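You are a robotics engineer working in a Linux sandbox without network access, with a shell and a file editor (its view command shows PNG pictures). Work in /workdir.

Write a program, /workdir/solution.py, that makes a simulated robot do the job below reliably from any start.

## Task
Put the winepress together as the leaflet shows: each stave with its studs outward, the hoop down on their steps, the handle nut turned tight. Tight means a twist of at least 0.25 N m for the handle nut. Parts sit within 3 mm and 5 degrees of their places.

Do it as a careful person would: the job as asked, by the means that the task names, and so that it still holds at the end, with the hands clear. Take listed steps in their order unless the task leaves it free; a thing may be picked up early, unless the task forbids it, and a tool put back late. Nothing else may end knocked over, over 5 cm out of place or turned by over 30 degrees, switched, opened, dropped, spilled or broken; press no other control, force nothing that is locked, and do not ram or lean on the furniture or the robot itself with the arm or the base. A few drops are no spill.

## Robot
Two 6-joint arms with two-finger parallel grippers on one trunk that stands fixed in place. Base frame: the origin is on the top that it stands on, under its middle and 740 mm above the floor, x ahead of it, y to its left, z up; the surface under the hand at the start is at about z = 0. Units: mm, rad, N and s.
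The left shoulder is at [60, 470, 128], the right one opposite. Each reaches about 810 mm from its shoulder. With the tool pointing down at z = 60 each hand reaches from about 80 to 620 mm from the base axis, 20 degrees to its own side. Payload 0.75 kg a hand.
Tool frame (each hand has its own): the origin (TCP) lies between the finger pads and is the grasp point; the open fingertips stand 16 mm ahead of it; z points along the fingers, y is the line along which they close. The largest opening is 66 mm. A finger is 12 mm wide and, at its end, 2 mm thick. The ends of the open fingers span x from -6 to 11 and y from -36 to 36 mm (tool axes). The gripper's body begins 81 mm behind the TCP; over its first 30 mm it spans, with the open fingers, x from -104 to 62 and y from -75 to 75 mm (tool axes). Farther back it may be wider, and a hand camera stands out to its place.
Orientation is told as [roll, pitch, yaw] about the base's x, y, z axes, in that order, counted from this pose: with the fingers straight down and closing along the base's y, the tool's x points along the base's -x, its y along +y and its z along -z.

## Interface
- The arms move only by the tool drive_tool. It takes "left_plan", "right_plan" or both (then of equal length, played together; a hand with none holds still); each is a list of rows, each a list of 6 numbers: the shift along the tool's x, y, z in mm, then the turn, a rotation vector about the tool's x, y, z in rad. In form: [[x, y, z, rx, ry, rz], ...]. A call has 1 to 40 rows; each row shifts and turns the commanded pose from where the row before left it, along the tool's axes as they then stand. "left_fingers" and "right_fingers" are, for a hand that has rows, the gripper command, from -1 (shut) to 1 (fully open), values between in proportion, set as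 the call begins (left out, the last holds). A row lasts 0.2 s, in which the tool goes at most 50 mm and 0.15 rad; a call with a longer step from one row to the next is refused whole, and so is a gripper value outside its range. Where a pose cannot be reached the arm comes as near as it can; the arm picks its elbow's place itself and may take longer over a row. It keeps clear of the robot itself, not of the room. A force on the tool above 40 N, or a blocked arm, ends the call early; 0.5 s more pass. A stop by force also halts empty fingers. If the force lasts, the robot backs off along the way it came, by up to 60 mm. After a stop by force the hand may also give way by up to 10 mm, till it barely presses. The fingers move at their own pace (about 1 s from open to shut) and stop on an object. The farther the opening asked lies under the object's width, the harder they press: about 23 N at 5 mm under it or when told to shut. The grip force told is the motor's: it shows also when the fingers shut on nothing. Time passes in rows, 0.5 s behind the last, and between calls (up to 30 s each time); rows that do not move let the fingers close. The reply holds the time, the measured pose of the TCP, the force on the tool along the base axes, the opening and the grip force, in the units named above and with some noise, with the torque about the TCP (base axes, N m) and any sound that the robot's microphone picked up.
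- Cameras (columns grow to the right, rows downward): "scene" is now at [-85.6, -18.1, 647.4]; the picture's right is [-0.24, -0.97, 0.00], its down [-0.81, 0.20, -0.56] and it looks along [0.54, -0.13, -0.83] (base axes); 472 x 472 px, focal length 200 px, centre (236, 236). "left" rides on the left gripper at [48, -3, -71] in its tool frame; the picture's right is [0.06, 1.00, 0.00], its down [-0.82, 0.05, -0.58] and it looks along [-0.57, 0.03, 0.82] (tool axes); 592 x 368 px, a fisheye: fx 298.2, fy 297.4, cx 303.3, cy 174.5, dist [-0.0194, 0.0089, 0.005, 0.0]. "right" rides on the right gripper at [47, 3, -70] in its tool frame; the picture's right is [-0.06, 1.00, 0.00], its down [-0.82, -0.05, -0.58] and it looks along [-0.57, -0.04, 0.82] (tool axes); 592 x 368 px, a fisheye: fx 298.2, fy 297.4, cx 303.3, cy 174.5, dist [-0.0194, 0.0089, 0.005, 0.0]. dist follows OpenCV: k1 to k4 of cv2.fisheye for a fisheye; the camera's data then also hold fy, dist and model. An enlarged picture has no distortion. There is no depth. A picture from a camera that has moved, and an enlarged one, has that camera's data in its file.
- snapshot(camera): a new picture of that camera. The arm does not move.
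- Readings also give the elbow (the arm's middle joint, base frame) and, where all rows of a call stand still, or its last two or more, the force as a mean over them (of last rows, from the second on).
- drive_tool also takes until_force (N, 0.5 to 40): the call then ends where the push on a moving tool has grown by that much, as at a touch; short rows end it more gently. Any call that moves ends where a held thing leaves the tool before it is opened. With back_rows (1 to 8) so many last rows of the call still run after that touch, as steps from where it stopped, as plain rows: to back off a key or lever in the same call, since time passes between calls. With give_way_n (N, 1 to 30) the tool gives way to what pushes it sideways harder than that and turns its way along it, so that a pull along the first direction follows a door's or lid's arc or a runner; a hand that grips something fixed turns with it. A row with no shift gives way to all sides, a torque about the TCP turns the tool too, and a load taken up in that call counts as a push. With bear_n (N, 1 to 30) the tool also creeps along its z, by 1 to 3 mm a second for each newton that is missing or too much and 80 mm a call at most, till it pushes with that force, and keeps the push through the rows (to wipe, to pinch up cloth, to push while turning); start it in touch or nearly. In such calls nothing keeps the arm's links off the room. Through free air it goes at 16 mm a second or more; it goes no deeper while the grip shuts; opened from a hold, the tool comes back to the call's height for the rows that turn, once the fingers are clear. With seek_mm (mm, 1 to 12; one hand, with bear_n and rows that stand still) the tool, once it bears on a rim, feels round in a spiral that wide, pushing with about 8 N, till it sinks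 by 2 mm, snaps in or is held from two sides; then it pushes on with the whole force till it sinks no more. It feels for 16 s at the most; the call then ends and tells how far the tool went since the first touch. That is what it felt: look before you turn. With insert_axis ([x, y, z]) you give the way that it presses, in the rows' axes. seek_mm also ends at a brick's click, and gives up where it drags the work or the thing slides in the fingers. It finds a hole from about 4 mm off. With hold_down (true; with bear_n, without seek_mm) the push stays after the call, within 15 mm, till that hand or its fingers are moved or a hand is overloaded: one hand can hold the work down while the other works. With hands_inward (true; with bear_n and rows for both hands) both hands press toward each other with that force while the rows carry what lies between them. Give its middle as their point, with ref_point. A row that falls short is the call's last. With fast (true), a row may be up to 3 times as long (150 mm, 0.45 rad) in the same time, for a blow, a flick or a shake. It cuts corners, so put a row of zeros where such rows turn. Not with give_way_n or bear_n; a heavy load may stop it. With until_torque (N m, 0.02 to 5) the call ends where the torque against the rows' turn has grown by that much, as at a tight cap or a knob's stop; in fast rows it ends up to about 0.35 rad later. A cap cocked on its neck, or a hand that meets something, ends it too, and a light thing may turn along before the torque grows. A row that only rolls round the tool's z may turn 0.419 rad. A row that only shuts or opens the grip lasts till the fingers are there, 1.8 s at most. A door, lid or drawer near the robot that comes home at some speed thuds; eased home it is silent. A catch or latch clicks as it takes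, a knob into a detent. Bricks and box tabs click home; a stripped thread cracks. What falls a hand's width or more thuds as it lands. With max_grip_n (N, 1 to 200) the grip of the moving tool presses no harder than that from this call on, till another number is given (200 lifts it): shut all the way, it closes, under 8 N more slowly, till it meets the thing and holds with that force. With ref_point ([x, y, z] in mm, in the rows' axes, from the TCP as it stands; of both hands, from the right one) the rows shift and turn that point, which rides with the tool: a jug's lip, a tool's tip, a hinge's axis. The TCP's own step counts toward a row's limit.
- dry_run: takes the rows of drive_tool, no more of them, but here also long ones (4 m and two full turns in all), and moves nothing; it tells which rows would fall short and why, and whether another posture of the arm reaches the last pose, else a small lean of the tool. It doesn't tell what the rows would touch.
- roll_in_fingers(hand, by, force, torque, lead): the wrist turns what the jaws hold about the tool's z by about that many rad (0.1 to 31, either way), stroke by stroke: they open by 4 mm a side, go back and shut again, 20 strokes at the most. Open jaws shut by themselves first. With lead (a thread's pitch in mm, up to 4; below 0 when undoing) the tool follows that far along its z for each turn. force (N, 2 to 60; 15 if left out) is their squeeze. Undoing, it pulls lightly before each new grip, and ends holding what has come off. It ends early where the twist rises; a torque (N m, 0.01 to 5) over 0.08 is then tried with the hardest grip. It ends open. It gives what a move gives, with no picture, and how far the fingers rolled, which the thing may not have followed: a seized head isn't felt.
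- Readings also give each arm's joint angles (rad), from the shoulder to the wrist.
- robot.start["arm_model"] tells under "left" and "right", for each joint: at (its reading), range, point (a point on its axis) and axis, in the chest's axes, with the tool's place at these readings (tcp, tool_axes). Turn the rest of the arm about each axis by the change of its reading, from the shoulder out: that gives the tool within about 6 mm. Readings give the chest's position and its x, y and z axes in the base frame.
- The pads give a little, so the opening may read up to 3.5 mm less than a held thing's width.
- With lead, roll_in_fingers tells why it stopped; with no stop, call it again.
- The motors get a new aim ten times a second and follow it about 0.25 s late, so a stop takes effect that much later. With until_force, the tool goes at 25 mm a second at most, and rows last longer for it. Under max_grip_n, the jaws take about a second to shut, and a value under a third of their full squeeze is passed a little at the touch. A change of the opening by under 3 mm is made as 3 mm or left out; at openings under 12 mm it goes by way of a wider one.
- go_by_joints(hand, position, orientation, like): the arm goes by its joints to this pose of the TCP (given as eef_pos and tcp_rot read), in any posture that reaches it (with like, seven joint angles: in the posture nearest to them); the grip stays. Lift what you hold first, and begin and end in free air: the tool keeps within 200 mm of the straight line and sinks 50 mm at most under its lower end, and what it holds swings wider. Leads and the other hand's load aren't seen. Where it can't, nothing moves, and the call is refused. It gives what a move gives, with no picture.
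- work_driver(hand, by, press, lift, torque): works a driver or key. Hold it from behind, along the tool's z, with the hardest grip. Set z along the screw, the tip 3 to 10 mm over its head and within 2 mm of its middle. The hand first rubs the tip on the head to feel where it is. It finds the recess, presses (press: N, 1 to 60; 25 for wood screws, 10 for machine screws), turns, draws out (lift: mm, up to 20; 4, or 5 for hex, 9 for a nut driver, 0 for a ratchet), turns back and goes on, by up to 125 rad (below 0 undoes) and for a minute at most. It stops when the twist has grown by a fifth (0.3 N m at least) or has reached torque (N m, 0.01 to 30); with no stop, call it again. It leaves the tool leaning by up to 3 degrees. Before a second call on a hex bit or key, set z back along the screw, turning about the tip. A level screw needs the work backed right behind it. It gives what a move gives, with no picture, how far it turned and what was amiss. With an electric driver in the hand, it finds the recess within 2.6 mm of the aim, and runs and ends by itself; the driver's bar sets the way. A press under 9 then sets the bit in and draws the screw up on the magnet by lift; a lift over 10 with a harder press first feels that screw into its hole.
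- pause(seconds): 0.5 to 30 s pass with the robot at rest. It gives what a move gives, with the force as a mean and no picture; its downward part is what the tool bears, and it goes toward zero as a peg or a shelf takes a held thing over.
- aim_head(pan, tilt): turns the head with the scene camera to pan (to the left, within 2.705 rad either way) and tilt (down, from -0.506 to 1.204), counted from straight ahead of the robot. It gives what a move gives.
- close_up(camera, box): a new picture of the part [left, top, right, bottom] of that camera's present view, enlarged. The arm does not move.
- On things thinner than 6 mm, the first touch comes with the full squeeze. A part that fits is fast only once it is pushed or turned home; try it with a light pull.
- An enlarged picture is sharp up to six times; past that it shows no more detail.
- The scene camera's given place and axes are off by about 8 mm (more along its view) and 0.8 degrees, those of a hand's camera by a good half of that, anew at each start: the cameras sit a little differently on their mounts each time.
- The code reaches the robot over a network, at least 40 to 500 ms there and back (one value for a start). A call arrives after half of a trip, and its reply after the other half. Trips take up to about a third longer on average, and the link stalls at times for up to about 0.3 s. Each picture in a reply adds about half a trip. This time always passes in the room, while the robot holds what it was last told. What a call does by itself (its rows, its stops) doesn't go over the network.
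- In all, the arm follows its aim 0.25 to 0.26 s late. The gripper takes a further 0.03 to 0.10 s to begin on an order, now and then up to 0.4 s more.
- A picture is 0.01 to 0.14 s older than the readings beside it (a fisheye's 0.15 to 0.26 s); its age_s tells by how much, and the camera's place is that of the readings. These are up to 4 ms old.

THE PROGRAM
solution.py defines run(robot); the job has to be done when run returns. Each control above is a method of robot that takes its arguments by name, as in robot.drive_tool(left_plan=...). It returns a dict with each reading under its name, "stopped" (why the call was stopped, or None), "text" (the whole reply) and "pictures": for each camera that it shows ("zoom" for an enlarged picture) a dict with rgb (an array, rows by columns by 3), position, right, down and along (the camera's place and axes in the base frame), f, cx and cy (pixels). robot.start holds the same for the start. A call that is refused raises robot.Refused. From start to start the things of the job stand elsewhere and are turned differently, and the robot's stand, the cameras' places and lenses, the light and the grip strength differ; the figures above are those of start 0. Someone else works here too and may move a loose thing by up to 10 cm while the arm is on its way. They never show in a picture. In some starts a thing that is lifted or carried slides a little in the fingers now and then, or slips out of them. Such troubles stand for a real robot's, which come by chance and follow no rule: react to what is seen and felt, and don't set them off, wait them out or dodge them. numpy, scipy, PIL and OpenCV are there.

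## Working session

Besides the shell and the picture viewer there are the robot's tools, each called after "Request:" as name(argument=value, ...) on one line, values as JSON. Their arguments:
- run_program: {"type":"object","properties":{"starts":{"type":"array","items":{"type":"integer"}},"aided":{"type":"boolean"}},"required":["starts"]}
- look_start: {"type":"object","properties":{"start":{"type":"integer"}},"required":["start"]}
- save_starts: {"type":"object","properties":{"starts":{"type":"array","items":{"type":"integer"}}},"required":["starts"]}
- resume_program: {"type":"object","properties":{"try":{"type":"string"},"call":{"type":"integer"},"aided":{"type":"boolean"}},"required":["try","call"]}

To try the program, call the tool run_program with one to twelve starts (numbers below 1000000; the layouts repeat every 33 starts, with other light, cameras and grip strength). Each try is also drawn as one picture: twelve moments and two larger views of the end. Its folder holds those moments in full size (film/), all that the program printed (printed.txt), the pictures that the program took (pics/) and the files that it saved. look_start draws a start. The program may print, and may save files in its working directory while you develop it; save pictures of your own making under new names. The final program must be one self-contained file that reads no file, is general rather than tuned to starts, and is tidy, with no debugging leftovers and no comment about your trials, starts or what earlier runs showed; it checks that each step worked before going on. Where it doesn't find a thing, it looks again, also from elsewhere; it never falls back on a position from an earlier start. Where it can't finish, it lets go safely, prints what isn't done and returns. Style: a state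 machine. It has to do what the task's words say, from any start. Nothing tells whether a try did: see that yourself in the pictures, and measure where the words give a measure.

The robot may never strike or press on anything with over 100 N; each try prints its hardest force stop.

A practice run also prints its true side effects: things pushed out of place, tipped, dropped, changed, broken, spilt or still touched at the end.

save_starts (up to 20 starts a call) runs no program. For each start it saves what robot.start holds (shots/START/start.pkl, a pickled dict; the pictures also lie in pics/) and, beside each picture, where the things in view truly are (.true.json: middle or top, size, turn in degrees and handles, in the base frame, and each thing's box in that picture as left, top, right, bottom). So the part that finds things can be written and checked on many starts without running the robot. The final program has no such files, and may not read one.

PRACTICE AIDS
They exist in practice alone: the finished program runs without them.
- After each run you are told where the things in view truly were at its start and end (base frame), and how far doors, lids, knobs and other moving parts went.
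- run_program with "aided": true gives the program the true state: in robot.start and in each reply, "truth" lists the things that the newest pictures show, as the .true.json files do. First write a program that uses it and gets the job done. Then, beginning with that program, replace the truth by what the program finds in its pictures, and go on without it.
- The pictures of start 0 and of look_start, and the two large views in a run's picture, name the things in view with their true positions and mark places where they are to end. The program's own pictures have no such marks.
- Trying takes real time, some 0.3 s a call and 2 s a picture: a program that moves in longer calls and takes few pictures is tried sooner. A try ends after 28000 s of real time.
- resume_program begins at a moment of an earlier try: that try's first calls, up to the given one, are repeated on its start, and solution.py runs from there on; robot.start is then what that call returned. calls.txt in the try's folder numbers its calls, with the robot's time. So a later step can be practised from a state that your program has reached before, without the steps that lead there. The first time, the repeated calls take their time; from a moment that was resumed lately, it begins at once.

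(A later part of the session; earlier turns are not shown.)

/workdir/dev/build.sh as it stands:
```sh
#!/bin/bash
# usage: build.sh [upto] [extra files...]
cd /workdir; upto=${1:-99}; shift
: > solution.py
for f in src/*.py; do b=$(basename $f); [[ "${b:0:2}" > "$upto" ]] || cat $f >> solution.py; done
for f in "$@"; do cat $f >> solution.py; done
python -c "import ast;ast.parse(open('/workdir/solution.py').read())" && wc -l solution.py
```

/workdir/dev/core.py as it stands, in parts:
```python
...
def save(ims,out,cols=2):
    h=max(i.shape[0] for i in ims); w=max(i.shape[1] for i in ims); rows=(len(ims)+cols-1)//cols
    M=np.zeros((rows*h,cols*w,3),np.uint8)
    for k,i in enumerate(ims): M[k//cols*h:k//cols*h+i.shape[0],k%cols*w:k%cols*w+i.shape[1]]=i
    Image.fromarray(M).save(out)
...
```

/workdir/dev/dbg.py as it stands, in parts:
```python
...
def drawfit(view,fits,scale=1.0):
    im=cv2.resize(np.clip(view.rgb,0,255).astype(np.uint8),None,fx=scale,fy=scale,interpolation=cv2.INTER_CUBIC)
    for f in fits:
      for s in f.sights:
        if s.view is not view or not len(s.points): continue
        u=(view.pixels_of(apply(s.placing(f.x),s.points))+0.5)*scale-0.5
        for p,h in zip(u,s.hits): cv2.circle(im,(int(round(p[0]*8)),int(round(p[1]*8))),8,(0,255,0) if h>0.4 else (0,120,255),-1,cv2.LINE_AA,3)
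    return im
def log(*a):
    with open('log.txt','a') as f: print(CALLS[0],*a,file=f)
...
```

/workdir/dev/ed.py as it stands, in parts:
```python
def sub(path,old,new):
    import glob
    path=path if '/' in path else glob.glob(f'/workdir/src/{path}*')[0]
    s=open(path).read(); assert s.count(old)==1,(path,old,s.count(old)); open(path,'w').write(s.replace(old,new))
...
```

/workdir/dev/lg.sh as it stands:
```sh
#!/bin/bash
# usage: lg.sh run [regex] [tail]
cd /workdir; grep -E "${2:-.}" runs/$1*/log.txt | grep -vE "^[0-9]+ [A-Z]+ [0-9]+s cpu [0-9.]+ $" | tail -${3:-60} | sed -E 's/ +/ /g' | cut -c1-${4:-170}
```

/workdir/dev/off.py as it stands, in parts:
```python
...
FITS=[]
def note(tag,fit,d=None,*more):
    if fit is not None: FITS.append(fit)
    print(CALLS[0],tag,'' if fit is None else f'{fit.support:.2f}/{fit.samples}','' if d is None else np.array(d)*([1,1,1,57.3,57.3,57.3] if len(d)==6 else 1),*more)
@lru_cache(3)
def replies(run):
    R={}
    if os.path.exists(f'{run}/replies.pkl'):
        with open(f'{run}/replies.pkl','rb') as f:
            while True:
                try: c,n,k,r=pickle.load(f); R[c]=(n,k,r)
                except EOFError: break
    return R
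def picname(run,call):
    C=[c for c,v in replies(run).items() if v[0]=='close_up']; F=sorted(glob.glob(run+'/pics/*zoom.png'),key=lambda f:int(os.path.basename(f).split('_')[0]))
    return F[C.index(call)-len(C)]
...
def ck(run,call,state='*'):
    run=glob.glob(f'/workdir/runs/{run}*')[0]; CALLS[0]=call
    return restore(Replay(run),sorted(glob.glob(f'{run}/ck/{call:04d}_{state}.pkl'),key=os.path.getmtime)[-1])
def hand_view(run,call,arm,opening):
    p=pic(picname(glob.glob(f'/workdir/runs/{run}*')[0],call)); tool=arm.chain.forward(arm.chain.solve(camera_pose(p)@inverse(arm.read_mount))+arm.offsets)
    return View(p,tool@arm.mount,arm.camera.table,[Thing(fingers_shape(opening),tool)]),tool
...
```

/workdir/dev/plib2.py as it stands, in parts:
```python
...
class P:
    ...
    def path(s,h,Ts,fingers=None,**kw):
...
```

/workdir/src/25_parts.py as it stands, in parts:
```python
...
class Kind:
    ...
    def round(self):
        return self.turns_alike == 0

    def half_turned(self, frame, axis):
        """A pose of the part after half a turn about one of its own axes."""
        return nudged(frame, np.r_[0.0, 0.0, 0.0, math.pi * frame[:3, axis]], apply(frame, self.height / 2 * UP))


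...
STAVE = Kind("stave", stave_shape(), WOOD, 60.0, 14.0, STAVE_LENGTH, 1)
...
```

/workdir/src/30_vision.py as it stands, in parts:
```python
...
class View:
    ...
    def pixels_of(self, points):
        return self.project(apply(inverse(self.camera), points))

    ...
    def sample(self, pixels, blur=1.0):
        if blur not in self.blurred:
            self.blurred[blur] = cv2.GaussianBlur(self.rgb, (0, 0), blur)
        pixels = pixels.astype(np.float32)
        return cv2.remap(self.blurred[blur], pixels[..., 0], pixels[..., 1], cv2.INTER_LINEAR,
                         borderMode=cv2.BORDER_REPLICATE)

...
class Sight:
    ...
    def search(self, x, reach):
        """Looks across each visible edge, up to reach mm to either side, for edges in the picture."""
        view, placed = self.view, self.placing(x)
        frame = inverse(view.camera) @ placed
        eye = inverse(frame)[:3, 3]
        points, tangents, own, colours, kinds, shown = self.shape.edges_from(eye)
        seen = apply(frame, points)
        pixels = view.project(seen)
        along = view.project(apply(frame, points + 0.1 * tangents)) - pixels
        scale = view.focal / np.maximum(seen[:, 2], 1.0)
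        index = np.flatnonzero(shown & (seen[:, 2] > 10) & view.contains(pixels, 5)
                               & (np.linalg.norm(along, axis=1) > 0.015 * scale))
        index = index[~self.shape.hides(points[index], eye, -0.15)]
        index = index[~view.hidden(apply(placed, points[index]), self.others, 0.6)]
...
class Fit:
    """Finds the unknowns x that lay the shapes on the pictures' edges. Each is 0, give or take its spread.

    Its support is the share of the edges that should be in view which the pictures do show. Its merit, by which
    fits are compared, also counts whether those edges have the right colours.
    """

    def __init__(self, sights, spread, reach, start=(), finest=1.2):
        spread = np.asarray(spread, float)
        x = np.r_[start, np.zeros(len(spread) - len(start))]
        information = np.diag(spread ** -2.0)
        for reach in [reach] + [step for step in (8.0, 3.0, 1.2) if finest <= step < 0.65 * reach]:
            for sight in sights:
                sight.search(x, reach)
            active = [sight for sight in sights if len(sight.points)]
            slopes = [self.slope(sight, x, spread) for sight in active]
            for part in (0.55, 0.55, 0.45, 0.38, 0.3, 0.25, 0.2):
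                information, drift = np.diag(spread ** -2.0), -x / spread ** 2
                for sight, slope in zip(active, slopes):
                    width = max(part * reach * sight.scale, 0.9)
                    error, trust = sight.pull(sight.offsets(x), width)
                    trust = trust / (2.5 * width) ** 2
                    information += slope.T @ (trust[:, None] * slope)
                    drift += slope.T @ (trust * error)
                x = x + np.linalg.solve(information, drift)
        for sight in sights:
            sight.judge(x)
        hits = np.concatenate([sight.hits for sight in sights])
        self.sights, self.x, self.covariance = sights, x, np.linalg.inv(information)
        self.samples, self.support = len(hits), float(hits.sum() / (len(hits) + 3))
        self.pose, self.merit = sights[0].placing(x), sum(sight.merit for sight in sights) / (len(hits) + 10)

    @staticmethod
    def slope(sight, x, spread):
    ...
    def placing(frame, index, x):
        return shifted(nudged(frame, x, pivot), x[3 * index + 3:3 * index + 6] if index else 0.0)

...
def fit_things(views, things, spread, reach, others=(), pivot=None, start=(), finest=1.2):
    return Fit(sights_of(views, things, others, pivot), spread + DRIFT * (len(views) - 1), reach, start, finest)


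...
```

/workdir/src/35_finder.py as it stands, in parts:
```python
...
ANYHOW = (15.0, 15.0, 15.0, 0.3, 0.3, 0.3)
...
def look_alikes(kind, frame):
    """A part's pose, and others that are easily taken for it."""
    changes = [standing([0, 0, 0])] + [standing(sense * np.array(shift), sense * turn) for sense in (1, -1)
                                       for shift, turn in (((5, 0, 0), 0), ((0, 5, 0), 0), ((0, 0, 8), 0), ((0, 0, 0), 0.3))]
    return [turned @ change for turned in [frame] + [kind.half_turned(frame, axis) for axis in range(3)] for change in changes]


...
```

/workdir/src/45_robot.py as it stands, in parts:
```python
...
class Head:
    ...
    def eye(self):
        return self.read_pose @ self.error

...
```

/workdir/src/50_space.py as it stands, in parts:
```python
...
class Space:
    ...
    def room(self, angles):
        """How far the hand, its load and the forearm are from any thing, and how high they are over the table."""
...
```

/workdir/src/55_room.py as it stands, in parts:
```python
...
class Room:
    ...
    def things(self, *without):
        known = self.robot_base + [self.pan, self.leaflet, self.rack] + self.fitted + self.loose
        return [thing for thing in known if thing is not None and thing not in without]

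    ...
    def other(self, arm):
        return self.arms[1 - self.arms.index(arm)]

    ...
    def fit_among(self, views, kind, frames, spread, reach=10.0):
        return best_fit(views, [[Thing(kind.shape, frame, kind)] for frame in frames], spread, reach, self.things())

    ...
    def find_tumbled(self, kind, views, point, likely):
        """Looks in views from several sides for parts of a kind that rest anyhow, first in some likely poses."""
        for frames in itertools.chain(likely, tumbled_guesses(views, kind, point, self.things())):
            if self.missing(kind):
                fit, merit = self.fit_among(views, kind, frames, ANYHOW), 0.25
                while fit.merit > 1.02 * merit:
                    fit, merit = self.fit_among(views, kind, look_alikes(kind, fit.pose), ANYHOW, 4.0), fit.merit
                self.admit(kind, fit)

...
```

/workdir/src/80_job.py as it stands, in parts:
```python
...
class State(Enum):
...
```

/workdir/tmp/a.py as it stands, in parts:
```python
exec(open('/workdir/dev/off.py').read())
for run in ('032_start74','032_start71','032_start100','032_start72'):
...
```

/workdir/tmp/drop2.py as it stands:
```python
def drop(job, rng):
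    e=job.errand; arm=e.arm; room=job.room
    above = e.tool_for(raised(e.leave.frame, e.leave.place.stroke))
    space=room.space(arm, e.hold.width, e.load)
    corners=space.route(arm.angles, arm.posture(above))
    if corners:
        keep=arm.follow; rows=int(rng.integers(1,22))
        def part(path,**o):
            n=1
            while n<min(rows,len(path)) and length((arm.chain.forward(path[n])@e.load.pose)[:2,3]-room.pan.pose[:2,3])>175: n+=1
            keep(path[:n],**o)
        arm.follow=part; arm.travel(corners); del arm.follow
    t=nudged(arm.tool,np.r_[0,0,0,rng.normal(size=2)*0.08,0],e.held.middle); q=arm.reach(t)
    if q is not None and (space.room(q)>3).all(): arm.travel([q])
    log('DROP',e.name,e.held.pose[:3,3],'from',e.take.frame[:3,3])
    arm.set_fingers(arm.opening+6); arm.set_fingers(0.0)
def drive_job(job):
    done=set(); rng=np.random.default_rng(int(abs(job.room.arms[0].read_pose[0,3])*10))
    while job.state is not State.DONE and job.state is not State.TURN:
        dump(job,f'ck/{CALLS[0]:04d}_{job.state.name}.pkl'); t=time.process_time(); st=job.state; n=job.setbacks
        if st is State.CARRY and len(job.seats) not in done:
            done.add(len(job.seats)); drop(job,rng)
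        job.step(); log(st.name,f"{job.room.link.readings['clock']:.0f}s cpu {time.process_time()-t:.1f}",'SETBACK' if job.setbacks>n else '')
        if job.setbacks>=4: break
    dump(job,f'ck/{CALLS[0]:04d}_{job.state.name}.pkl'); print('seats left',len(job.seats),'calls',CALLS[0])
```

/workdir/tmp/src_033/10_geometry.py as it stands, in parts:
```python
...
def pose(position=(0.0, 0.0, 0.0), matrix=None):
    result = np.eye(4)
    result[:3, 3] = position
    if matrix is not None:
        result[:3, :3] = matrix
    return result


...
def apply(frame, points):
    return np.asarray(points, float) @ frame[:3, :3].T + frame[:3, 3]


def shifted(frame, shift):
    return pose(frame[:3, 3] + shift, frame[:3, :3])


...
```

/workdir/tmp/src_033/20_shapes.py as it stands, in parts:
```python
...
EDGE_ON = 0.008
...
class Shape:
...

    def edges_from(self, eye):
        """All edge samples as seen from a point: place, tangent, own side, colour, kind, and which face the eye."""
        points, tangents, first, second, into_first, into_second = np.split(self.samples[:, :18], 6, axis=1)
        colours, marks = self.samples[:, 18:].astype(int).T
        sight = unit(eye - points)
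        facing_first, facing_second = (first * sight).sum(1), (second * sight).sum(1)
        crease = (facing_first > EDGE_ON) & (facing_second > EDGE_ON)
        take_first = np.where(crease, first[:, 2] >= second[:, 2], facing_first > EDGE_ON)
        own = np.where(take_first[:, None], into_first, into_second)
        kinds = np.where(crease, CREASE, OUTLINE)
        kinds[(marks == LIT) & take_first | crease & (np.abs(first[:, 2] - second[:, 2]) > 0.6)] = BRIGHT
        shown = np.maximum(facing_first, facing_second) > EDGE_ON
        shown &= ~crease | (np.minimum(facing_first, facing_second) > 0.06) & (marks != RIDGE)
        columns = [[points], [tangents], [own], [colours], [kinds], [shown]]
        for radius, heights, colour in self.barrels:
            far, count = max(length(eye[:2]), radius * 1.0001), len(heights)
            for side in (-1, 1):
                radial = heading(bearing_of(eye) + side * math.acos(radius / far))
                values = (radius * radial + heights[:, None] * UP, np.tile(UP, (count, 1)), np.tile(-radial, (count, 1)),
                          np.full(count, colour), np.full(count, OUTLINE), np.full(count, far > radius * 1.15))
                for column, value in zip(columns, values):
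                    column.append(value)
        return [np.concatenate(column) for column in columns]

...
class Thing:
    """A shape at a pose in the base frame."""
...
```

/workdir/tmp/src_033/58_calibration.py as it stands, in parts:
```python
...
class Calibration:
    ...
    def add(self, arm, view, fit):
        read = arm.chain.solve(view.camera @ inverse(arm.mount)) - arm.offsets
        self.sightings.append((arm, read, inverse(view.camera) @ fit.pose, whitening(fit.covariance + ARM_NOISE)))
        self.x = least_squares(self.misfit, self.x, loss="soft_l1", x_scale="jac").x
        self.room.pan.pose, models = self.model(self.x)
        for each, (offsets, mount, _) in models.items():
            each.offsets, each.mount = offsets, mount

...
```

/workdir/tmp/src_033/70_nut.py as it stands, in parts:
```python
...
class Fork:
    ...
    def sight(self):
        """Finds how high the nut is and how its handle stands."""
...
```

View /workdir/tmp/m.png

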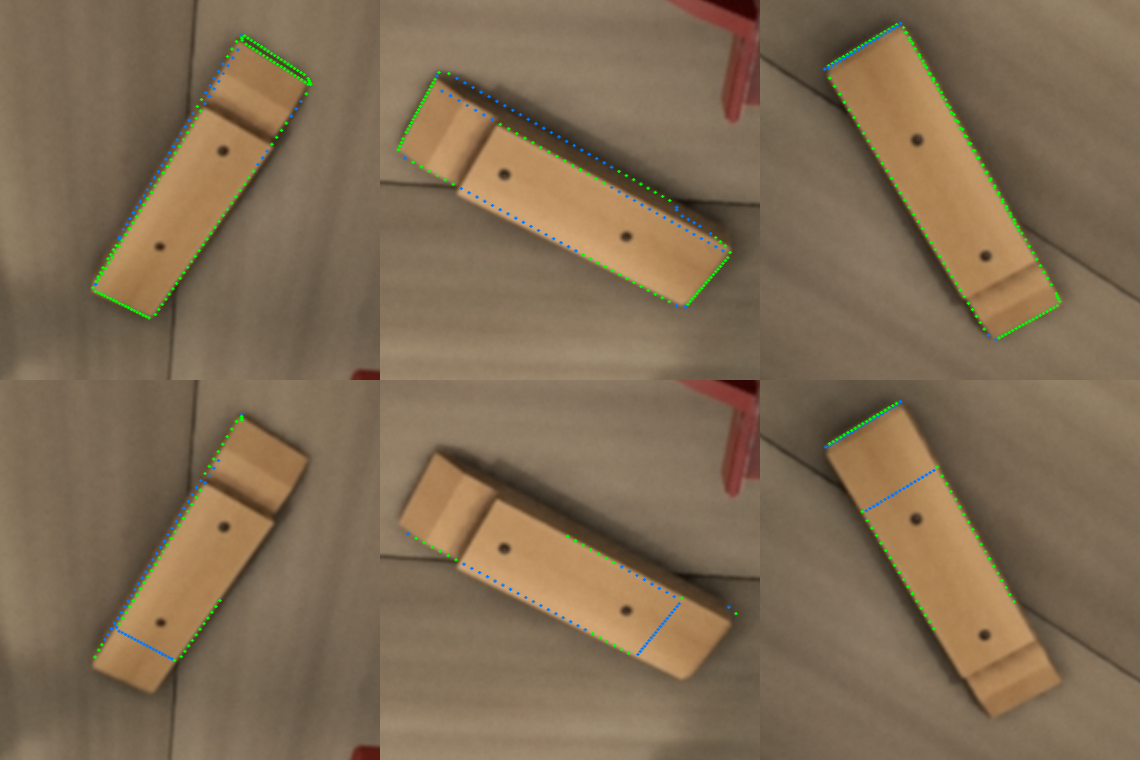

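```bash
cd /workdir; cat > tmp/t.py <<'E'
exec(open('/workdir/dev/off.py').read())
def hv(run,job,calls):
    out=[]
    for c in calls:
        n,k,r=replies(glob.glob(f'/workdir/runs/{run}*')[0])[c]; arm=[a for a in job.room.arms if a.name==k['camera']][0]
        out.append(hand_view(run,c,arm,66)[0])
    return out
def note(tag,fit,d=None,*more):
    if tag=='find': FITS.append(fit); print(tag,f'{fit.support:.2f}/{fit.samples}',d,*more,fit.pose[:3,0].round(1),fit.pose[:3,2].round(1),fit.x[6:])
for run,end in [("038_start90",560)]:
    c=max(int(os.path.basename(f)[:4]) for f in glob.glob(f'/workdir/runs/{run}/ck/*TRACE*') if int(os.path.basename(f)[:4])<end)
    job=ck(run,c,'TRACE'); R=replies(f'/workdir/runs/{run}')
    views=hv(run,job,[k for k in range(c+1,end+1) if R[k][0]=='close_up'])
    others=job.room.things()
    t=time.time(); job.room.find_tumbled(STAVE,views,np.r_[job.last_place[:2],40],[]); print(run,end,time.time()-t)
f0=FITS[0]; F=[]
for ax in (None,0,1,2):
  for dz in (0,4.4):
    fr=f0.pose if ax is None else STAVE.half_turned(f0.pose,ax); fr=shifted(fr,[0,0,dz])
    f1=fit_things(views,[Thing(STAVE.shape,fr)],ANYHOW,3.0,others); F.append(f1); print(ax,dz,round(f1.support,2),round(f1.merit,2),f1.samples,apply(f1.pose,STAVE.shape.middle),f1.pose[:3,0],f1.x[6:])
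ims=[]
for f in (F[4],F[5]):
    for s in f.sights:
        im=drawfit(s.view,[f],2.0); u=(s.view.pixels_of(apply(f.pose,STAVE.shape.middle))[0]*2).astype(int); ims.append(im[max(u[1]-190,0):u[1]+190,max(u[0]-190,0):u[0]+190])
save(ims,'/workdir/tmp/m.png',3)
# stud places
f=F[5]
for s in f.sights:
    zs=np.arange(5,88,0.5); P=np.c_[np.full(len(zs),6.),np.zeros(len(zs)),zs]; g=s.view.sample(s.view.pixels_of(apply(s.placing(f.x),P))[None])[0].mean(1); print(zs[g<0.6*np.median(g)])
E
python tmp/t.py
```

```text
find 0.71/504 [149.7  75.    1.6] stave 0.67 87 [ 0.  -0.1 -1. ] [-0.5 -0.9  0.1] [-1.5  0.8 -0.1 -0.2 -1.7 -0.3]
038_start90 560 5.192983627319336
None 0 0.71 0.68 504 [149.7  75.    1.6] [ 0.  -0.1 -1. ] [-1.5  0.8 -0.1 -0.2 -1.7 -0.3]
None 4.4 0.69 0.66 514 [149.7  75.    1.6] [ 0.  -0.1 -1. ] [-1.5  0.8 -0.1 -0.2 -1.7 -0.3]
0 0 0.65 0.62 515 [149.2  74.9   2.2] [ 0.  -0.1 -1. ] [-0.8  1.2  0.4  0.1 -1.8 -0.8]
0 4.4 0.66 0.63 515 [149.2  75.    2.3] [ 0. -0. -1.] [-0.8  1.2  0.5  0.1 -1.9 -0.9]
1 0 0.7 0.63 651 [149.4  76.8   5.6] [-0.  0.  1.] [ 1.3  0.2  0.7 -0.1 -2.5  0. ]
1 4.4 0.68 0.64 651 [149.   75.8   4.9] [-0.  0.  1.] [-0.1 -0.3 -0.5  0.4 -1.6  0. ]
2 0 0.54 0.51 592 [148.7  74.4   4.3] [0.  0.1 1. ] [ 0.5  0.9  0.3  0.9 -0.4 -0.4]
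2 4.4 0.54 0.51 592 [148.7  74.4   4.4] [0.  0.1 1. ] [ 0.5  0.8  0.3  0.9 -0.5 -0.4]
[31.5 32.  32.5 33.  33.5 78.  78.5 79.  79.5 80. ]
[32.5 33.  33.5 34.  34.5 35.  79.  79.5 80.  80.5 81. ]
[32.5 33.  33.5 34.  34.5 35.  79.  79.5 80.  80.5 81. ]
```

View /workdir/tmp/m.png

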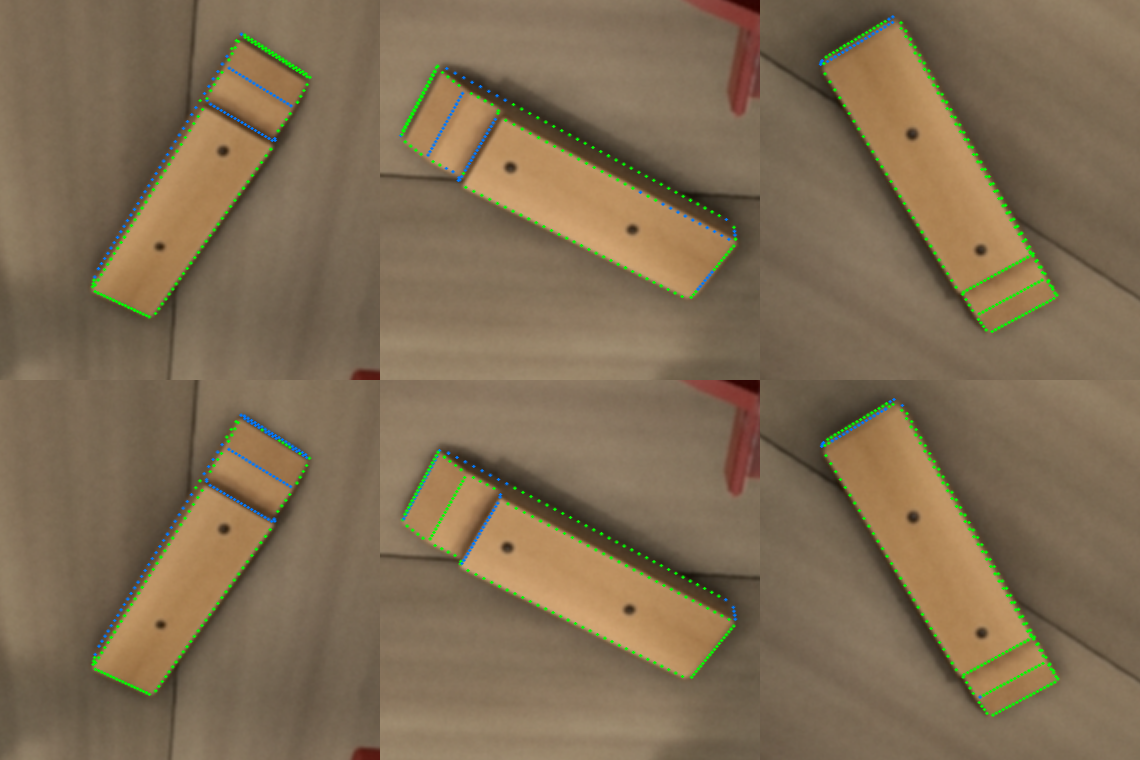

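```bash
cd /workdir; cat dev/ed.py; cat > tmp/e.py <<'E'
exec(open('/workdir/dev/ed.py').read())
sub('20','''    def edges_from(self, eye):
        """All edge samples as seen from a point: place, tangent, own side, colour, kind, and which face the eye."""''','''    def edges_from(self, eye, up):
        """All edge samples as seen from a point: place, tangent, own side, colour, kind, and which face the eye."""''')
sub('20','''        take_first = np.where(crease, first[:, 2] >= second[:, 2], facing_first > EDGE_ON)''','''        higher = (first - second) @ up
        take_first = np.where(crease, higher >= 0, facing_first > EDGE_ON)''')
sub('20','''crease & (np.abs(first[:, 2] - second[:, 2]) > 0.6)]''','''crease & (np.abs(higher) > 0.6)]''')
sub('30','self.shape.edges_from(eye)','self.shape.edges_from(eye, placed[2, :3])')
sub('30','''    fits are compared, also counts whether those edges have the right colours.
''','''    fits are compared, also counts whether those edges have the right colours. Its evidence grows with their number.
''')
sub('30','''sum(sight.merit for sight in sights) / (len(hits) + 10)
''','''sum(sight.merit for sight in sights) / (len(hits) + 10)
        self.evidence = (self.merit - 0.3) * len(hits)
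''')
sub('35','''    """A part's pose, and others that are easily taken for it."""''','''    """For a part's pose and each half turn of it, the poses that are easily taken for that one."""''')
sub('35','''    return [turned @ change for turned in [frame] + [kind.half_turned(frame, axis) for axis in range(3)] for change in changes]''','''    return [[turned @ change for change in changes] for turned in [frame] + [kind.half_turned(frame, axis) for axis in range(3)]]''')
sub('55','''                fit, merit = self.fit_among(views, kind, frames, ANYHOW), 0.25
                while fit.merit > 1.02 * merit:
                    fit, merit = self.fit_among(views, kind, look_alikes(kind, fit.pose), ANYHOW, 4.0), fit.merit
''','''                fit, evidence = self.fit_among(views, kind, frames, ANYHOW), -math.inf
                while fit.merit > 0.25 and fit.evidence > evidence + 5:
                    fits = [self.fit_among(views, kind, alike, ANYHOW, 4.0) for alike in look_alikes(kind, fit.pose)]
                    fit, evidence = max(fits, key=lambda other: other.evidence), fit.evidence
''')
E
python tmp/e.py; python tmp/t.py
```

```text
def sub(path,old,new):
    import glob
    path=path if '/' in path else glob.glob(f'/workdir/src/{path}*')[0]
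    s=open(path).read(); assert s.count(old)==1,(path,old,s.count(old)); open(path,'w').write(s.replace(old,new))
def between(path,start,end,new):
    import glob
    path=path if '/' in path else glob.glob(f'/workdir/src/{path}*')[0]
    s=open(path).read(); i=s.index(start); j=s.index(end,i+1) if end else len(s); open(path,'w').write(s[:i]+new+s[j:])
find 0.84/651 [148.7  74.8   4.2] stave 0.8 89 [-0.  0.  1.] [0.4 0.9 0. ] [ 0.1  0.8 -0.1  0.7 -0.6  0.4]
038_start90 560 6.002938270568848
None 0 0.84 0.8 651 [148.7  74.8   4.2] [-0.  0.  1.] [ 0.1  0.8 -0.1  0.7 -0.6  0.4]
None 4.4 0.84 0.8 651 [148.7  74.8   4.2] [-0.  0.  1.] [ 0.1  0.8 -0.1  0.7 -0.6  0.4]
0 0 0.56 0.54 592 [148.7  74.5   4.5] [0.  0.1 1. ] [ 0.6  0.8  0.3  0.8 -0.7 -0.3]
0 4.4 0.57 0.54 592 [148.7  74.5   4.6] [0.  0.1 1. ] [ 0.6  0.8  0.3  0.8 -0.7 -0.4]
1 0 0.73 0.69 474 [149.5  75.2   1.8] [ 0.  -0.1 -1. ] [-1.5  0.7 -0.1  0.  -2.  -0.7]
1 4.4 0.7 0.67 497 [149.4  76.1   4. ] [ 0. -0. -1.] [-0.4 -0.1 -0.1  0.  -2.6 -0.3]
2 0 0.71 0.68 475 [149.2  75.3   2.3] [-0. -0. -1.] [-0.9  0.9  0.4  0.4 -2.2 -1.2]
2 4.4 0.71 0.68 532 [149.2  76.4   4.9] [ 0. -0. -1.] [ 0.2 -0.2 -0.1  0.1 -2.1 -0. ]
[24.  24.5 25.  25.5 26.  26.5 27. ]
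[22.5 23.  23.5 24. ]
[74.5 75.  75.5]
```

```bash
cd /workdir; nproc; export OMP_NUM_THREADS=1 OPENBLAS_NUM_THREADS=1; (timeout 560 python dev/rep.py 033 CHECK > tmp/r1.txt 2>&1 & timeout 560 python dev/rep.py 033_start7,033_start80,033_start81 LOWER > tmp/r2.txt 2>&1 & timeout 560 python dev/rep.py 033 APPROACH > tmp/r3.txt 2>&1 & wait); tail -n 25 tmp/r[123].txt | cut -c1-150
```

```text
2
==> tmp/r1.txt <==
_start81 stave 497 the stave is not where it was left
_start81 stave check 497 0.18 0.06 /201 [1.7 0.  6.1 0.4 0.1 0.3] []
('drain', 'check') 12 support 0.78 0.83 merit 0.31 0.43 shift 0.8 1.5
('handl', 'check') 11 support 0.78 0.86 merit 0.57 0.72 shift 0.5 1.0
('hoop', 'check') 12 support 0.73 0.81 merit 0.71 0.80 shift 1.0 1.8
('press', 'check') 12 support 0.76 0.90 merit 0.50 0.73 shift 0.8 1.8
('space', 'check') 25 support 0.81 0.89 merit 0.57 0.78 shift 0.9 1.6
('stave', 'check') 145 support 0.18 0.88 merit 0.06 0.73 shift 0.7 6.3
('thrus', 'check') 12 support 0.62 0.89 merit 0.55 0.76 shift 0.6 1.1

==> tmp/r2.txt <==
_start76 hoop held 514 0.74 0.73 /424 [ 0.3 -0.9  5.6  4.6  1.2 -0.2] []
_start77 stave held 399 0.88 0.71 /267 [-0.8  0.1  5.   0.6 -0.1 -0. ] []
('drain', 'held') 6 support 0.74 0.78 merit 0.28 0.36 shift 0.1 0.1
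('handl', 'held') 6 support 0.73 0.85 merit 0.49 0.55 shift 0.6 1.0
('hoop', 'held') 6 support 0.61 0.70 merit 0.59 0.69 shift 0.3 5.7
('press', 'held') 6 support 0.72 0.76 merit 0.49 0.65 shift 0.1 2.8
('space', 'held') 13 support 0.85 0.88 merit 0.67 0.76 shift 0.0 0.1
('stave', 'held') 85 support 0.70 0.86 merit 0.36 0.69 shift 0.3 5.1
('thrus', 'held') 6 support 0.71 0.90 merit 0.59 0.73 shift 0.1 1.1

==> tmp/r3.txt <==
_start85 space 170 the spacer block is not where it was
_start86 stave 276 the stave is not where it was
_start76 stave seen 320 0.76 0.64 /109 [ 2.3  4.2  0.4  0.3 -0.  -0.2] []
_start79 press seen 117 0.88 0.74 /177 [ 3.3  0.7 -1.8  0.2  0.2  0. ] []
_start79 space seen 142 0.92 0.79 /160 [ 1.6  3.  -1.9  0.  -0.  -0. ] []
_start79 space seen 168 0.92 0.78 /162 [ 3.2  2.8 -2.1  0.   0.  -0. ] []
_start79 stave seen 194 0.75 0.62 /104 [ 3.8  0.1  0.1 -0.5 -0.6 -0.4] []
_start79 stave seen 281 0.91 0.68 /165 [-1.1 -4.8  1.7  0.3  0.1  0.9] []
_start79 stave seen 358 0.81 0.49 /165 [-0.8 -5.6  2.1  0.1  0.   0.9] []
_start79 thrus seen 551 0.84 0.73 /103 [-3.7 -1.1  1.8  0.1 -0.   0. ] []
_start79 handl seen 579 0.81 0.60 /124 [ 3.6  2.1 -0.5 -0.  -0.5 -0.4] []
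_start80 stave seen 506 0.81 0.60 /125 [ 0.6  3.4  0.6 -0.  -0.1 -0.2] []
_start81 stave seen 528 0.84 0.71 /133 [ 8.8 -1.4  0.6 -0.   2.1  0.1] []
_start83 stave seen 409 0.80 0.53 /132 [-2.8  0.5  2.7 -0.2  0.2  0.1] []
_start85 space seen 170 0.10 0.06 /160 [ 5.1 -0.4 -0.8 -0.  -0.1  0. ] []
_start86 stave seen 276 0.49 0.37 /136 [  -0.5    0.9    5.5    0.     0.  -179.9] []
('drain', 'seen') 12 support 0.67 0.76 merit 0.36 0.56 shift 1.0 2.4
('handl', 'seen') 12 support 0.77 0.84 merit 0.49 0.65 shift 1.5 4.2
('hoop', 'seen') 12 support 0.63 0.74 merit 0.61 0.71 shift 1.2 3.1
('press', 'seen') 12 support 0.85 0.88 merit 0.58 0.71 shift 1.5 3.8
('space', 'seen') 27 support 0.10 0.91 merit 0.06 0.79 shift 1.6 5.2
('stave', 'seen') 148 support 0.49 0.83 merit 0.30 0.64 shift 1.7 9.0
('thrus', 'seen') 12 support 0.79 0.85 merit 0.40 0.71 shift 1.0 4.3
```

```bash
cd /workdir; grep -E "^(49[0-9]) " runs/033_start81/log.txt | cut -c1-140; grep -E "^(170) " runs/033_start85/log.txt | cut -c1-140;  grep -E "^(27[0-9]) " runs/033_start86/log.txt | cut -c1-140; sed -i 's/size=2)\*0.08/size=2)*0.05/' tmp/drop2.py; python - <<'E'
import re
s=open('/workdir/tmp/drop2.py').read()
s=s.replace("done.add(len(job.seats)); drop(job,rng)","done.add(len(job.seats))\n            try: drop(job,rng)\n            except Setback as x: log('DROPFAIL',x)")
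s=s.replace("if st is State.CARRY and len(job.seats) not in done:","if st is State.CARRY and len(job.seats) not in done and len(job.seats) in DROPS:")
s="DROPS={13,11,9,7,5,4,3,2,1}\n"+s
open('/workdir/tmp/drop2.py','w').write(s)
E
dev/build.sh 99 dev/dbg.py tmp/drop2.py
```

```text
491   hover  [-0.3  1.   5.6  0.1  0.2 -0.3]
492   push  [-0.4  0.2  2.3 -0.1  0.1  0. ] -1.5 [ 1.  -6.4 14.8]
492 LOWER 882s cpu 0.4 
494 RELEASE 886s cpu 0.0 
497   check 0.18/201 [1.7 0.  6.2 0.4 0.1 0.3] [-0.8 -0.1 -0.3]
497 CHECK 887s cpu 0.2 SETBACK
170   seen 0.10/160 [ 5.1 -0.4 -0.8 -0.  -0.1  0. ] 0.06
170 APPROACH 253s cpu 0.4 SETBACK
270   check 0.93/234 [-0.2 -0.1  0.3  0.  -0.  -0.1] [ 0.  -0.  -0.1]
270 CHECK 547s cpu 0.3 
270 CHOOSE 547s cpu 0.0 
271   plan   stave left [288. 330.   6.] cost 2/0 slide 0 lean -0 
271 CHOOSE 547s cpu 0.5 
276   facing  [54.4 55.7]
276   seen 0.49/136 [  -0.5    0.9    5.5    0.     0.  -179.9] 0.37
276 APPROACH 563s cpu 0.9 SETBACK
279 RECOVER 572s cpu 0.0 
2580 solution.py
```

Request:
run_program(starts=[88,89,90,91])

```text
start 88: the program ran to its end; ended at 1523 s after 925 calls; force stops 0; side effects: none; picture: runs/039_start88/film.png
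truly, at the start (base frame, mm): press pan middle [329.0, -36.0, 100.0], turned -81.0 degrees; stave middle [428.0, 320.0, 62.0], turned -95.0 degrees; stave middle [423.0, 273.0, 62.0], turned -95.0 degrees; stave middle [419.0, 225.0, 62.0], turned -95.0 degrees; stave middle [414.0, 177.0, 62.0], turned -95.0 degrees; stave middle [410.0, 129.0, 62.0], turned -95.0 degrees; stave middle [378.0, 325.0, 62.0], turned -95.0 degrees; stave middle [373.0, 277.0, 62.0], turned -95.0 degrees; stave middle [369.0, 229.0, 62.0], turned -95.0 degrees; stave middle [365.0, 182.0, 62.0], turned -95.0 degrees; stave middle [360.0, 134.0, 62.0], turned -95.0 degrees; hoop middle [418.0, -440.0, 9.0], turned 78.0 degrees; drain disc middle [378.0, -260.0, 11.0], turned -110.0 degrees; pressing plate middle [208.0, -366.0, 15.0], turned 3.0 degrees; spacer block middle [187.0, -218.0, 15.0], turned 0.0 degrees; spacer block middle [266.0, -515.0, 15.0], turned 178.0 degrees
truly, at the end (base frame, mm): press pan middle [329.0, -36.0, 100.0], turned -81.0 degrees; stave middle [292.0, 9.0, 118.0], turned -135.0 degrees; stave middle [392.0, -6.0, 118.0], turned 117.0 degrees; stave middle [381.0, -80.0, 118.0], turned 45.0 degrees; stave middle [280.0, -64.0, 118.0], turned -63.0 degrees; stave middle [326.0, 27.0, 118.0], turned -171.0 degrees; stave middle [398.0, -45.0, 118.0], turned 81.0 degrees; stave middle [323.0, 297.0, 17.0], turned -129.0 degrees; stave middle [364.0, 21.0, 118.0], turned 153.0 degrees; stave middle [346.0, -97.0, 118.0], turned 9.0 degrees; stave middle [308.0, -91.0, 118.0], turned -27.0 degrees; hoop middle [418.0, -440.0, 9.0], turned 78.0 degrees; drain disc middle [336.0, -36.0, 73.0], turned -148.0 degrees; pressing plate middle [336.0, -36.0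, 99.0], turned 156.0 degrees; spacer block middle [337.0, -35.0, 129.0], turned -86.0 degrees; spacer block middle [336.0, -35.0, 159.0], turned 12.0 degrees
approach: the spacer block is not where it was
carry: the stave has slipped out of the fingers
carry: the stave has slipped out of the fingers
carry: the stave has slipped out of the fingers
approach: the stave is not where it was
approach: the stave is not where it was
carry: the stave has slipped out of the fingers
carry: the stave has slipped out of the fingers
choose: no arm can take the stave to its place
choose: no arm can take the stave to its place
choose: no arm can take the stave to its place
choose: no arm can take the stave to its place
seats left 4 calls 925

start 89: the program ran to its end; ended at 1142 s after 775 calls; force stops 0; side effects: none; picture: runs/039_start89/film.png
truly, at the start (base frame, mm): press pan middle [168.0, 57.0, 100.0], turned 176.0 degrees; stave middle [369.0, 382.0, 62.0], turned -90.0 degrees; stave middle [369.0, 334.0, 62.0], turned -90.0 degrees; stave middle [369.0, 286.0, 62.0], turned -90.0 degrees; stave middle [368.0, 238.0, 62.0], turned -90.0 degrees; stave middle [368.0, 190.0, 62.0], turned -90.0 degrees; stave middle [319.0, 382.0, 62.0], turned -90.0 degrees; stave middle [319.0, 334.0, 62.0], turned -90.0 degrees; stave middle [319.0, 286.0, 62.0], turned -90.0 degrees; stave middle [318.0, 238.0, 62.0], turned -90.0 degrees; stave middle [318.0, 190.0, 62.0], turned -90.0 degrees; hoop middle [322.0, -167.0, 9.0], turned -88.0 degrees; drain disc middle [160.0, -135.0, 11.0], turned -90.0 degrees; pressing plate middle [16.0, -194.0, 15.0], turned 48.0 degrees; spacer block middle [266.0, -299.0, 15.0], turned -1.0 degrees; spacer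 block middle [342.0, -352.0, 15.0], turned -139.0 degrees
truly, at the end (base frame, mm): press pan middle [168.0, 57.0, 100.0], turned 176.0 degrees; stave middle [299.0, 13.0, 6.0], turned 175.0 degrees; stave middle [183.0, -11.0, 118.0], turned 14.0 degrees; stave middle [114.0, 17.0, 118.0], turned -58.0 degrees; stave middle [104.0, 55.0, 118.0], turned -94.0 degrees; stave middle [220.0, 84.0, 118.0], turned 122.0 degrees; stave middle [144.0, -8.0, 118.0], turned -22.0 degrees; stave middle [199.0, 381.0, 6.0], turned 61.0 degrees; stave middle [216.0, 10.0, 118.0], turned 51.0 degrees; stave middle [230.0, 47.0, 118.0], turned 86.0 degrees; stave middle [119.0, 91.0, 118.0], turned -130.0 degrees; hoop middle [322.0, -167.0, 9.0], turned -88.0 degrees; drain disc middle [167.0, 50.0, 73.0], turned -38.0 degrees; pressing plate middle [167.0, 50.0, 99.0], turned 98.0 degrees; spacer block middle [167.0, 51.0, 159.0], turned -46.0 degrees; spacer block middle [167.0, 51.0, 129.0], turned -160.0 degrees
carry: the stave has slipped out of the fingers
carry: the stave has slipped out of the fingers
carry: the stave has slipped out of the fingers
approach: the stave is not where it was
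carry: the stave has slipped out of the fingers
check: the stave is not where it was left
choose: no arm can take the stave to its place
choose: no arm can take the stave to its place
choose: no arm can take the stave to its place
choose: no arm can take the stave to its place
seats left 5 calls 775

start 90: the program ran to its end; ended at 897 s after 580 calls; force stops 0; side effects: fp stave1 is still touched; fp stave9 is still touched; picture: runs/039_start90/film.png
truly, at the start (base frame, mm): press pan middle [324.0, 14.0, 100.0], turned -92.0 degrees; stave middle [451.0, 402.0, 62.0], turned -89.0 degrees; stave middle [451.0, 354.0, 62.0], turned -89.0 degrees; stave middle [452.0, 306.0, 62.0], turned -89.0 degrees; stave middle [453.0, 258.0, 62.0], turned -89.0 degrees; stave middle [454.0, 210.0, 62.0], turned -89.0 degrees; stave middle [401.0, 402.0, 62.0], turned -89.0 degrees; stave middle [401.0, 354.0, 62.0], turned -89.0 degrees; stave middle [402.0, 306.0, 62.0], turned -89.0 degrees; stave middle [403.0, 258.0, 62.0], turned -89.0 degrees; stave middle [404.0, 210.0, 62.0], turned -89.0 degrees; hoop middle [459.0, -236.0, 9.0], turned -70.0 degrees; drain disc middle [118.0, -103.0, 11.0], turned 156.0 degrees; pressing plate middle [210.0, -274.0, 15.0], turned -93.0 degrees; spacer block middle [243.0, -389.0, 15.0], turned -65.0 degrees; spacer block middle [612.0, -314.0, 15.0], turned 47.0 degrees
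truly, at the end (base frame, mm): press pan middle [324.0, 14.0, 100.0], turned -92.0 degrees; stave middle [379.0, 264.0, 51.0], turned 75.0 degrees; stave middle [459.0, 354.0, 62.0], turned -89.0 degrees; stave middle [452.0, 306.0, 62.0], turned -89.0 degrees; stave middle [501.0, 263.0, 33.0], turned -85.0 degrees; stave middle [392.0, 31.0, 118.0], turned 106.0 degrees; stave middle [440.0, 383.0, 72.0], turned -123.0 degrees; stave middle [401.0, 353.0, 62.0], turned -89.0 degrees; stave middle [410.0, 306.0, 62.0], turned -89.0 degrees; stave middle [406.0, 248.0, 64.0], turned -91.0 degrees; stave middle [390.0, -8.0, 118.0], turned 70.0 degrees; hoop middle [459.0, -236.0, 9.0], turned -70.0 degrees; drain disc middle [330.0, 14.0, 73.0], turned 178.0 degrees; pressing plate middle [331.0, 14.0, 99.0], turned -12.0 degrees; spacer block middle [331.0, 14.0, 159.0], turned 53.0 degrees; spacer block middle [331.0, 14.0, 129.0], turned 57.0 degrees
approach: the drain disc is not where it was
carry: the stave has slipped out of the fingers
grasp: the left arm was stopped: stopped in row 7 (left hand): the held thing left the tool; the commanded pose is now the measured one
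carry: the left arm was stopped: stopped in row 6 (left hand): the held thing left the tool; the commanded pose is now the measured one
approach: the stave is not where it was
approach: the stave is not where it was
carry: the stave has slipped out of the fingers
grasp: the fingers did not close on the stave
seats left 11 calls 580

start 91: the program ran to its end; ended at 1346 s after 810 calls; force stops 0; side effects: none; picture: runs/039_start91/film.png
truly, at the start (base frame, mm): press pan middle [335.0, 165.0, 100.0], turned -89.0 degrees; stave middle [315.0, 567.0, 62.0], turned -68.0 degrees; stave middle [332.0, 523.0, 62.0], turned -68.0 degrees; stave middle [350.0, 478.0, 62.0], turned -68.0 degrees; stave middle [367.0, 433.0, 62.0], turned -68.0 degrees; stave middle [385.0, 389.0, 62.0], turned -68.0 degrees; stave middle [268.0, 549.0, 62.0], turned -68.0 degrees; stave middle [286.0, 504.0, 62.0], turned -68.0 degrees; stave middle [303.0, 460.0, 62.0], turned -68.0 degrees; stave middle [321.0, 415.0, 62.0], turned -68.0 degrees; stave middle [338.0, 370.0, 62.0], turned -68.0 degrees; hoop middle [414.0, -59.0, 9.0], turned -98.0 degrees; drain disc middle [210.0, -73.0, 11.0], turned -115.0 degrees; pressing plate middle [179.0, -257.0, 15.0], turned -40.0 degrees; spacer block middle [461.0, -303.0, 15.0], turned -113.0 degrees; spacer block middle [512.0, -216.0, 15.0], turned 154.0 degrees
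truly, at the end (base frame, mm): press pan middle [335.0, 165.0, 100.0], turned -89.0 degrees; stave middle [306.0, 114.0, 118.0], turned -35.0 degrees; stave middle [401.0, 186.0, 118.0], turned 109.0 degrees; stave middle [380.0, 115.0, 118.0], turned 37.0 degrees; stave middle [244.0, 289.0, 8.0], turned -126.0 degrees; stave middle [340.0, 229.0, 118.0], turned -179.0 degrees; stave middle [402.0, 147.0, 118.0], turned 73.0 degrees; stave middle [275.0, 316.0, 6.0], turned -140.0 degrees; stave middle [378.0, 217.0, 118.0], turned 145.0 degrees; stave middle [343.0, 102.0, 118.0], turned 1.0 degrees; stave middle [263.0, 414.0, 6.0], turned -159.0 degrees; hoop middle [414.0, -59.0, 9.0], turned -98.0 degrees; drain disc middle [342.0, 166.0, 73.0], turned -89.0 degrees; pressing plate middle [343.0, 166.0, 99.0], turned -1.0 degrees; spacer block middle [341.0, 165.0, 159.0], turned -40.0 degrees; spacer block middle [342.0, 166.0, 129.0], turned -133.0 degrees
carry: the stave has slipped out of the fingers
carry: the stave has slipped out of the fingers
carry: the stave has slipped out of the fingers
approach: the stave is not where it was
approach: the stave is not where it was
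carry: the stave has slipped out of the fingers
choose: no arm can take the stave to its place
choose: no arm can take the stave to its place
choose: no arm can take the stave to its place
choose: no arm can take the stave to its place
seats left 6 calls 810
```

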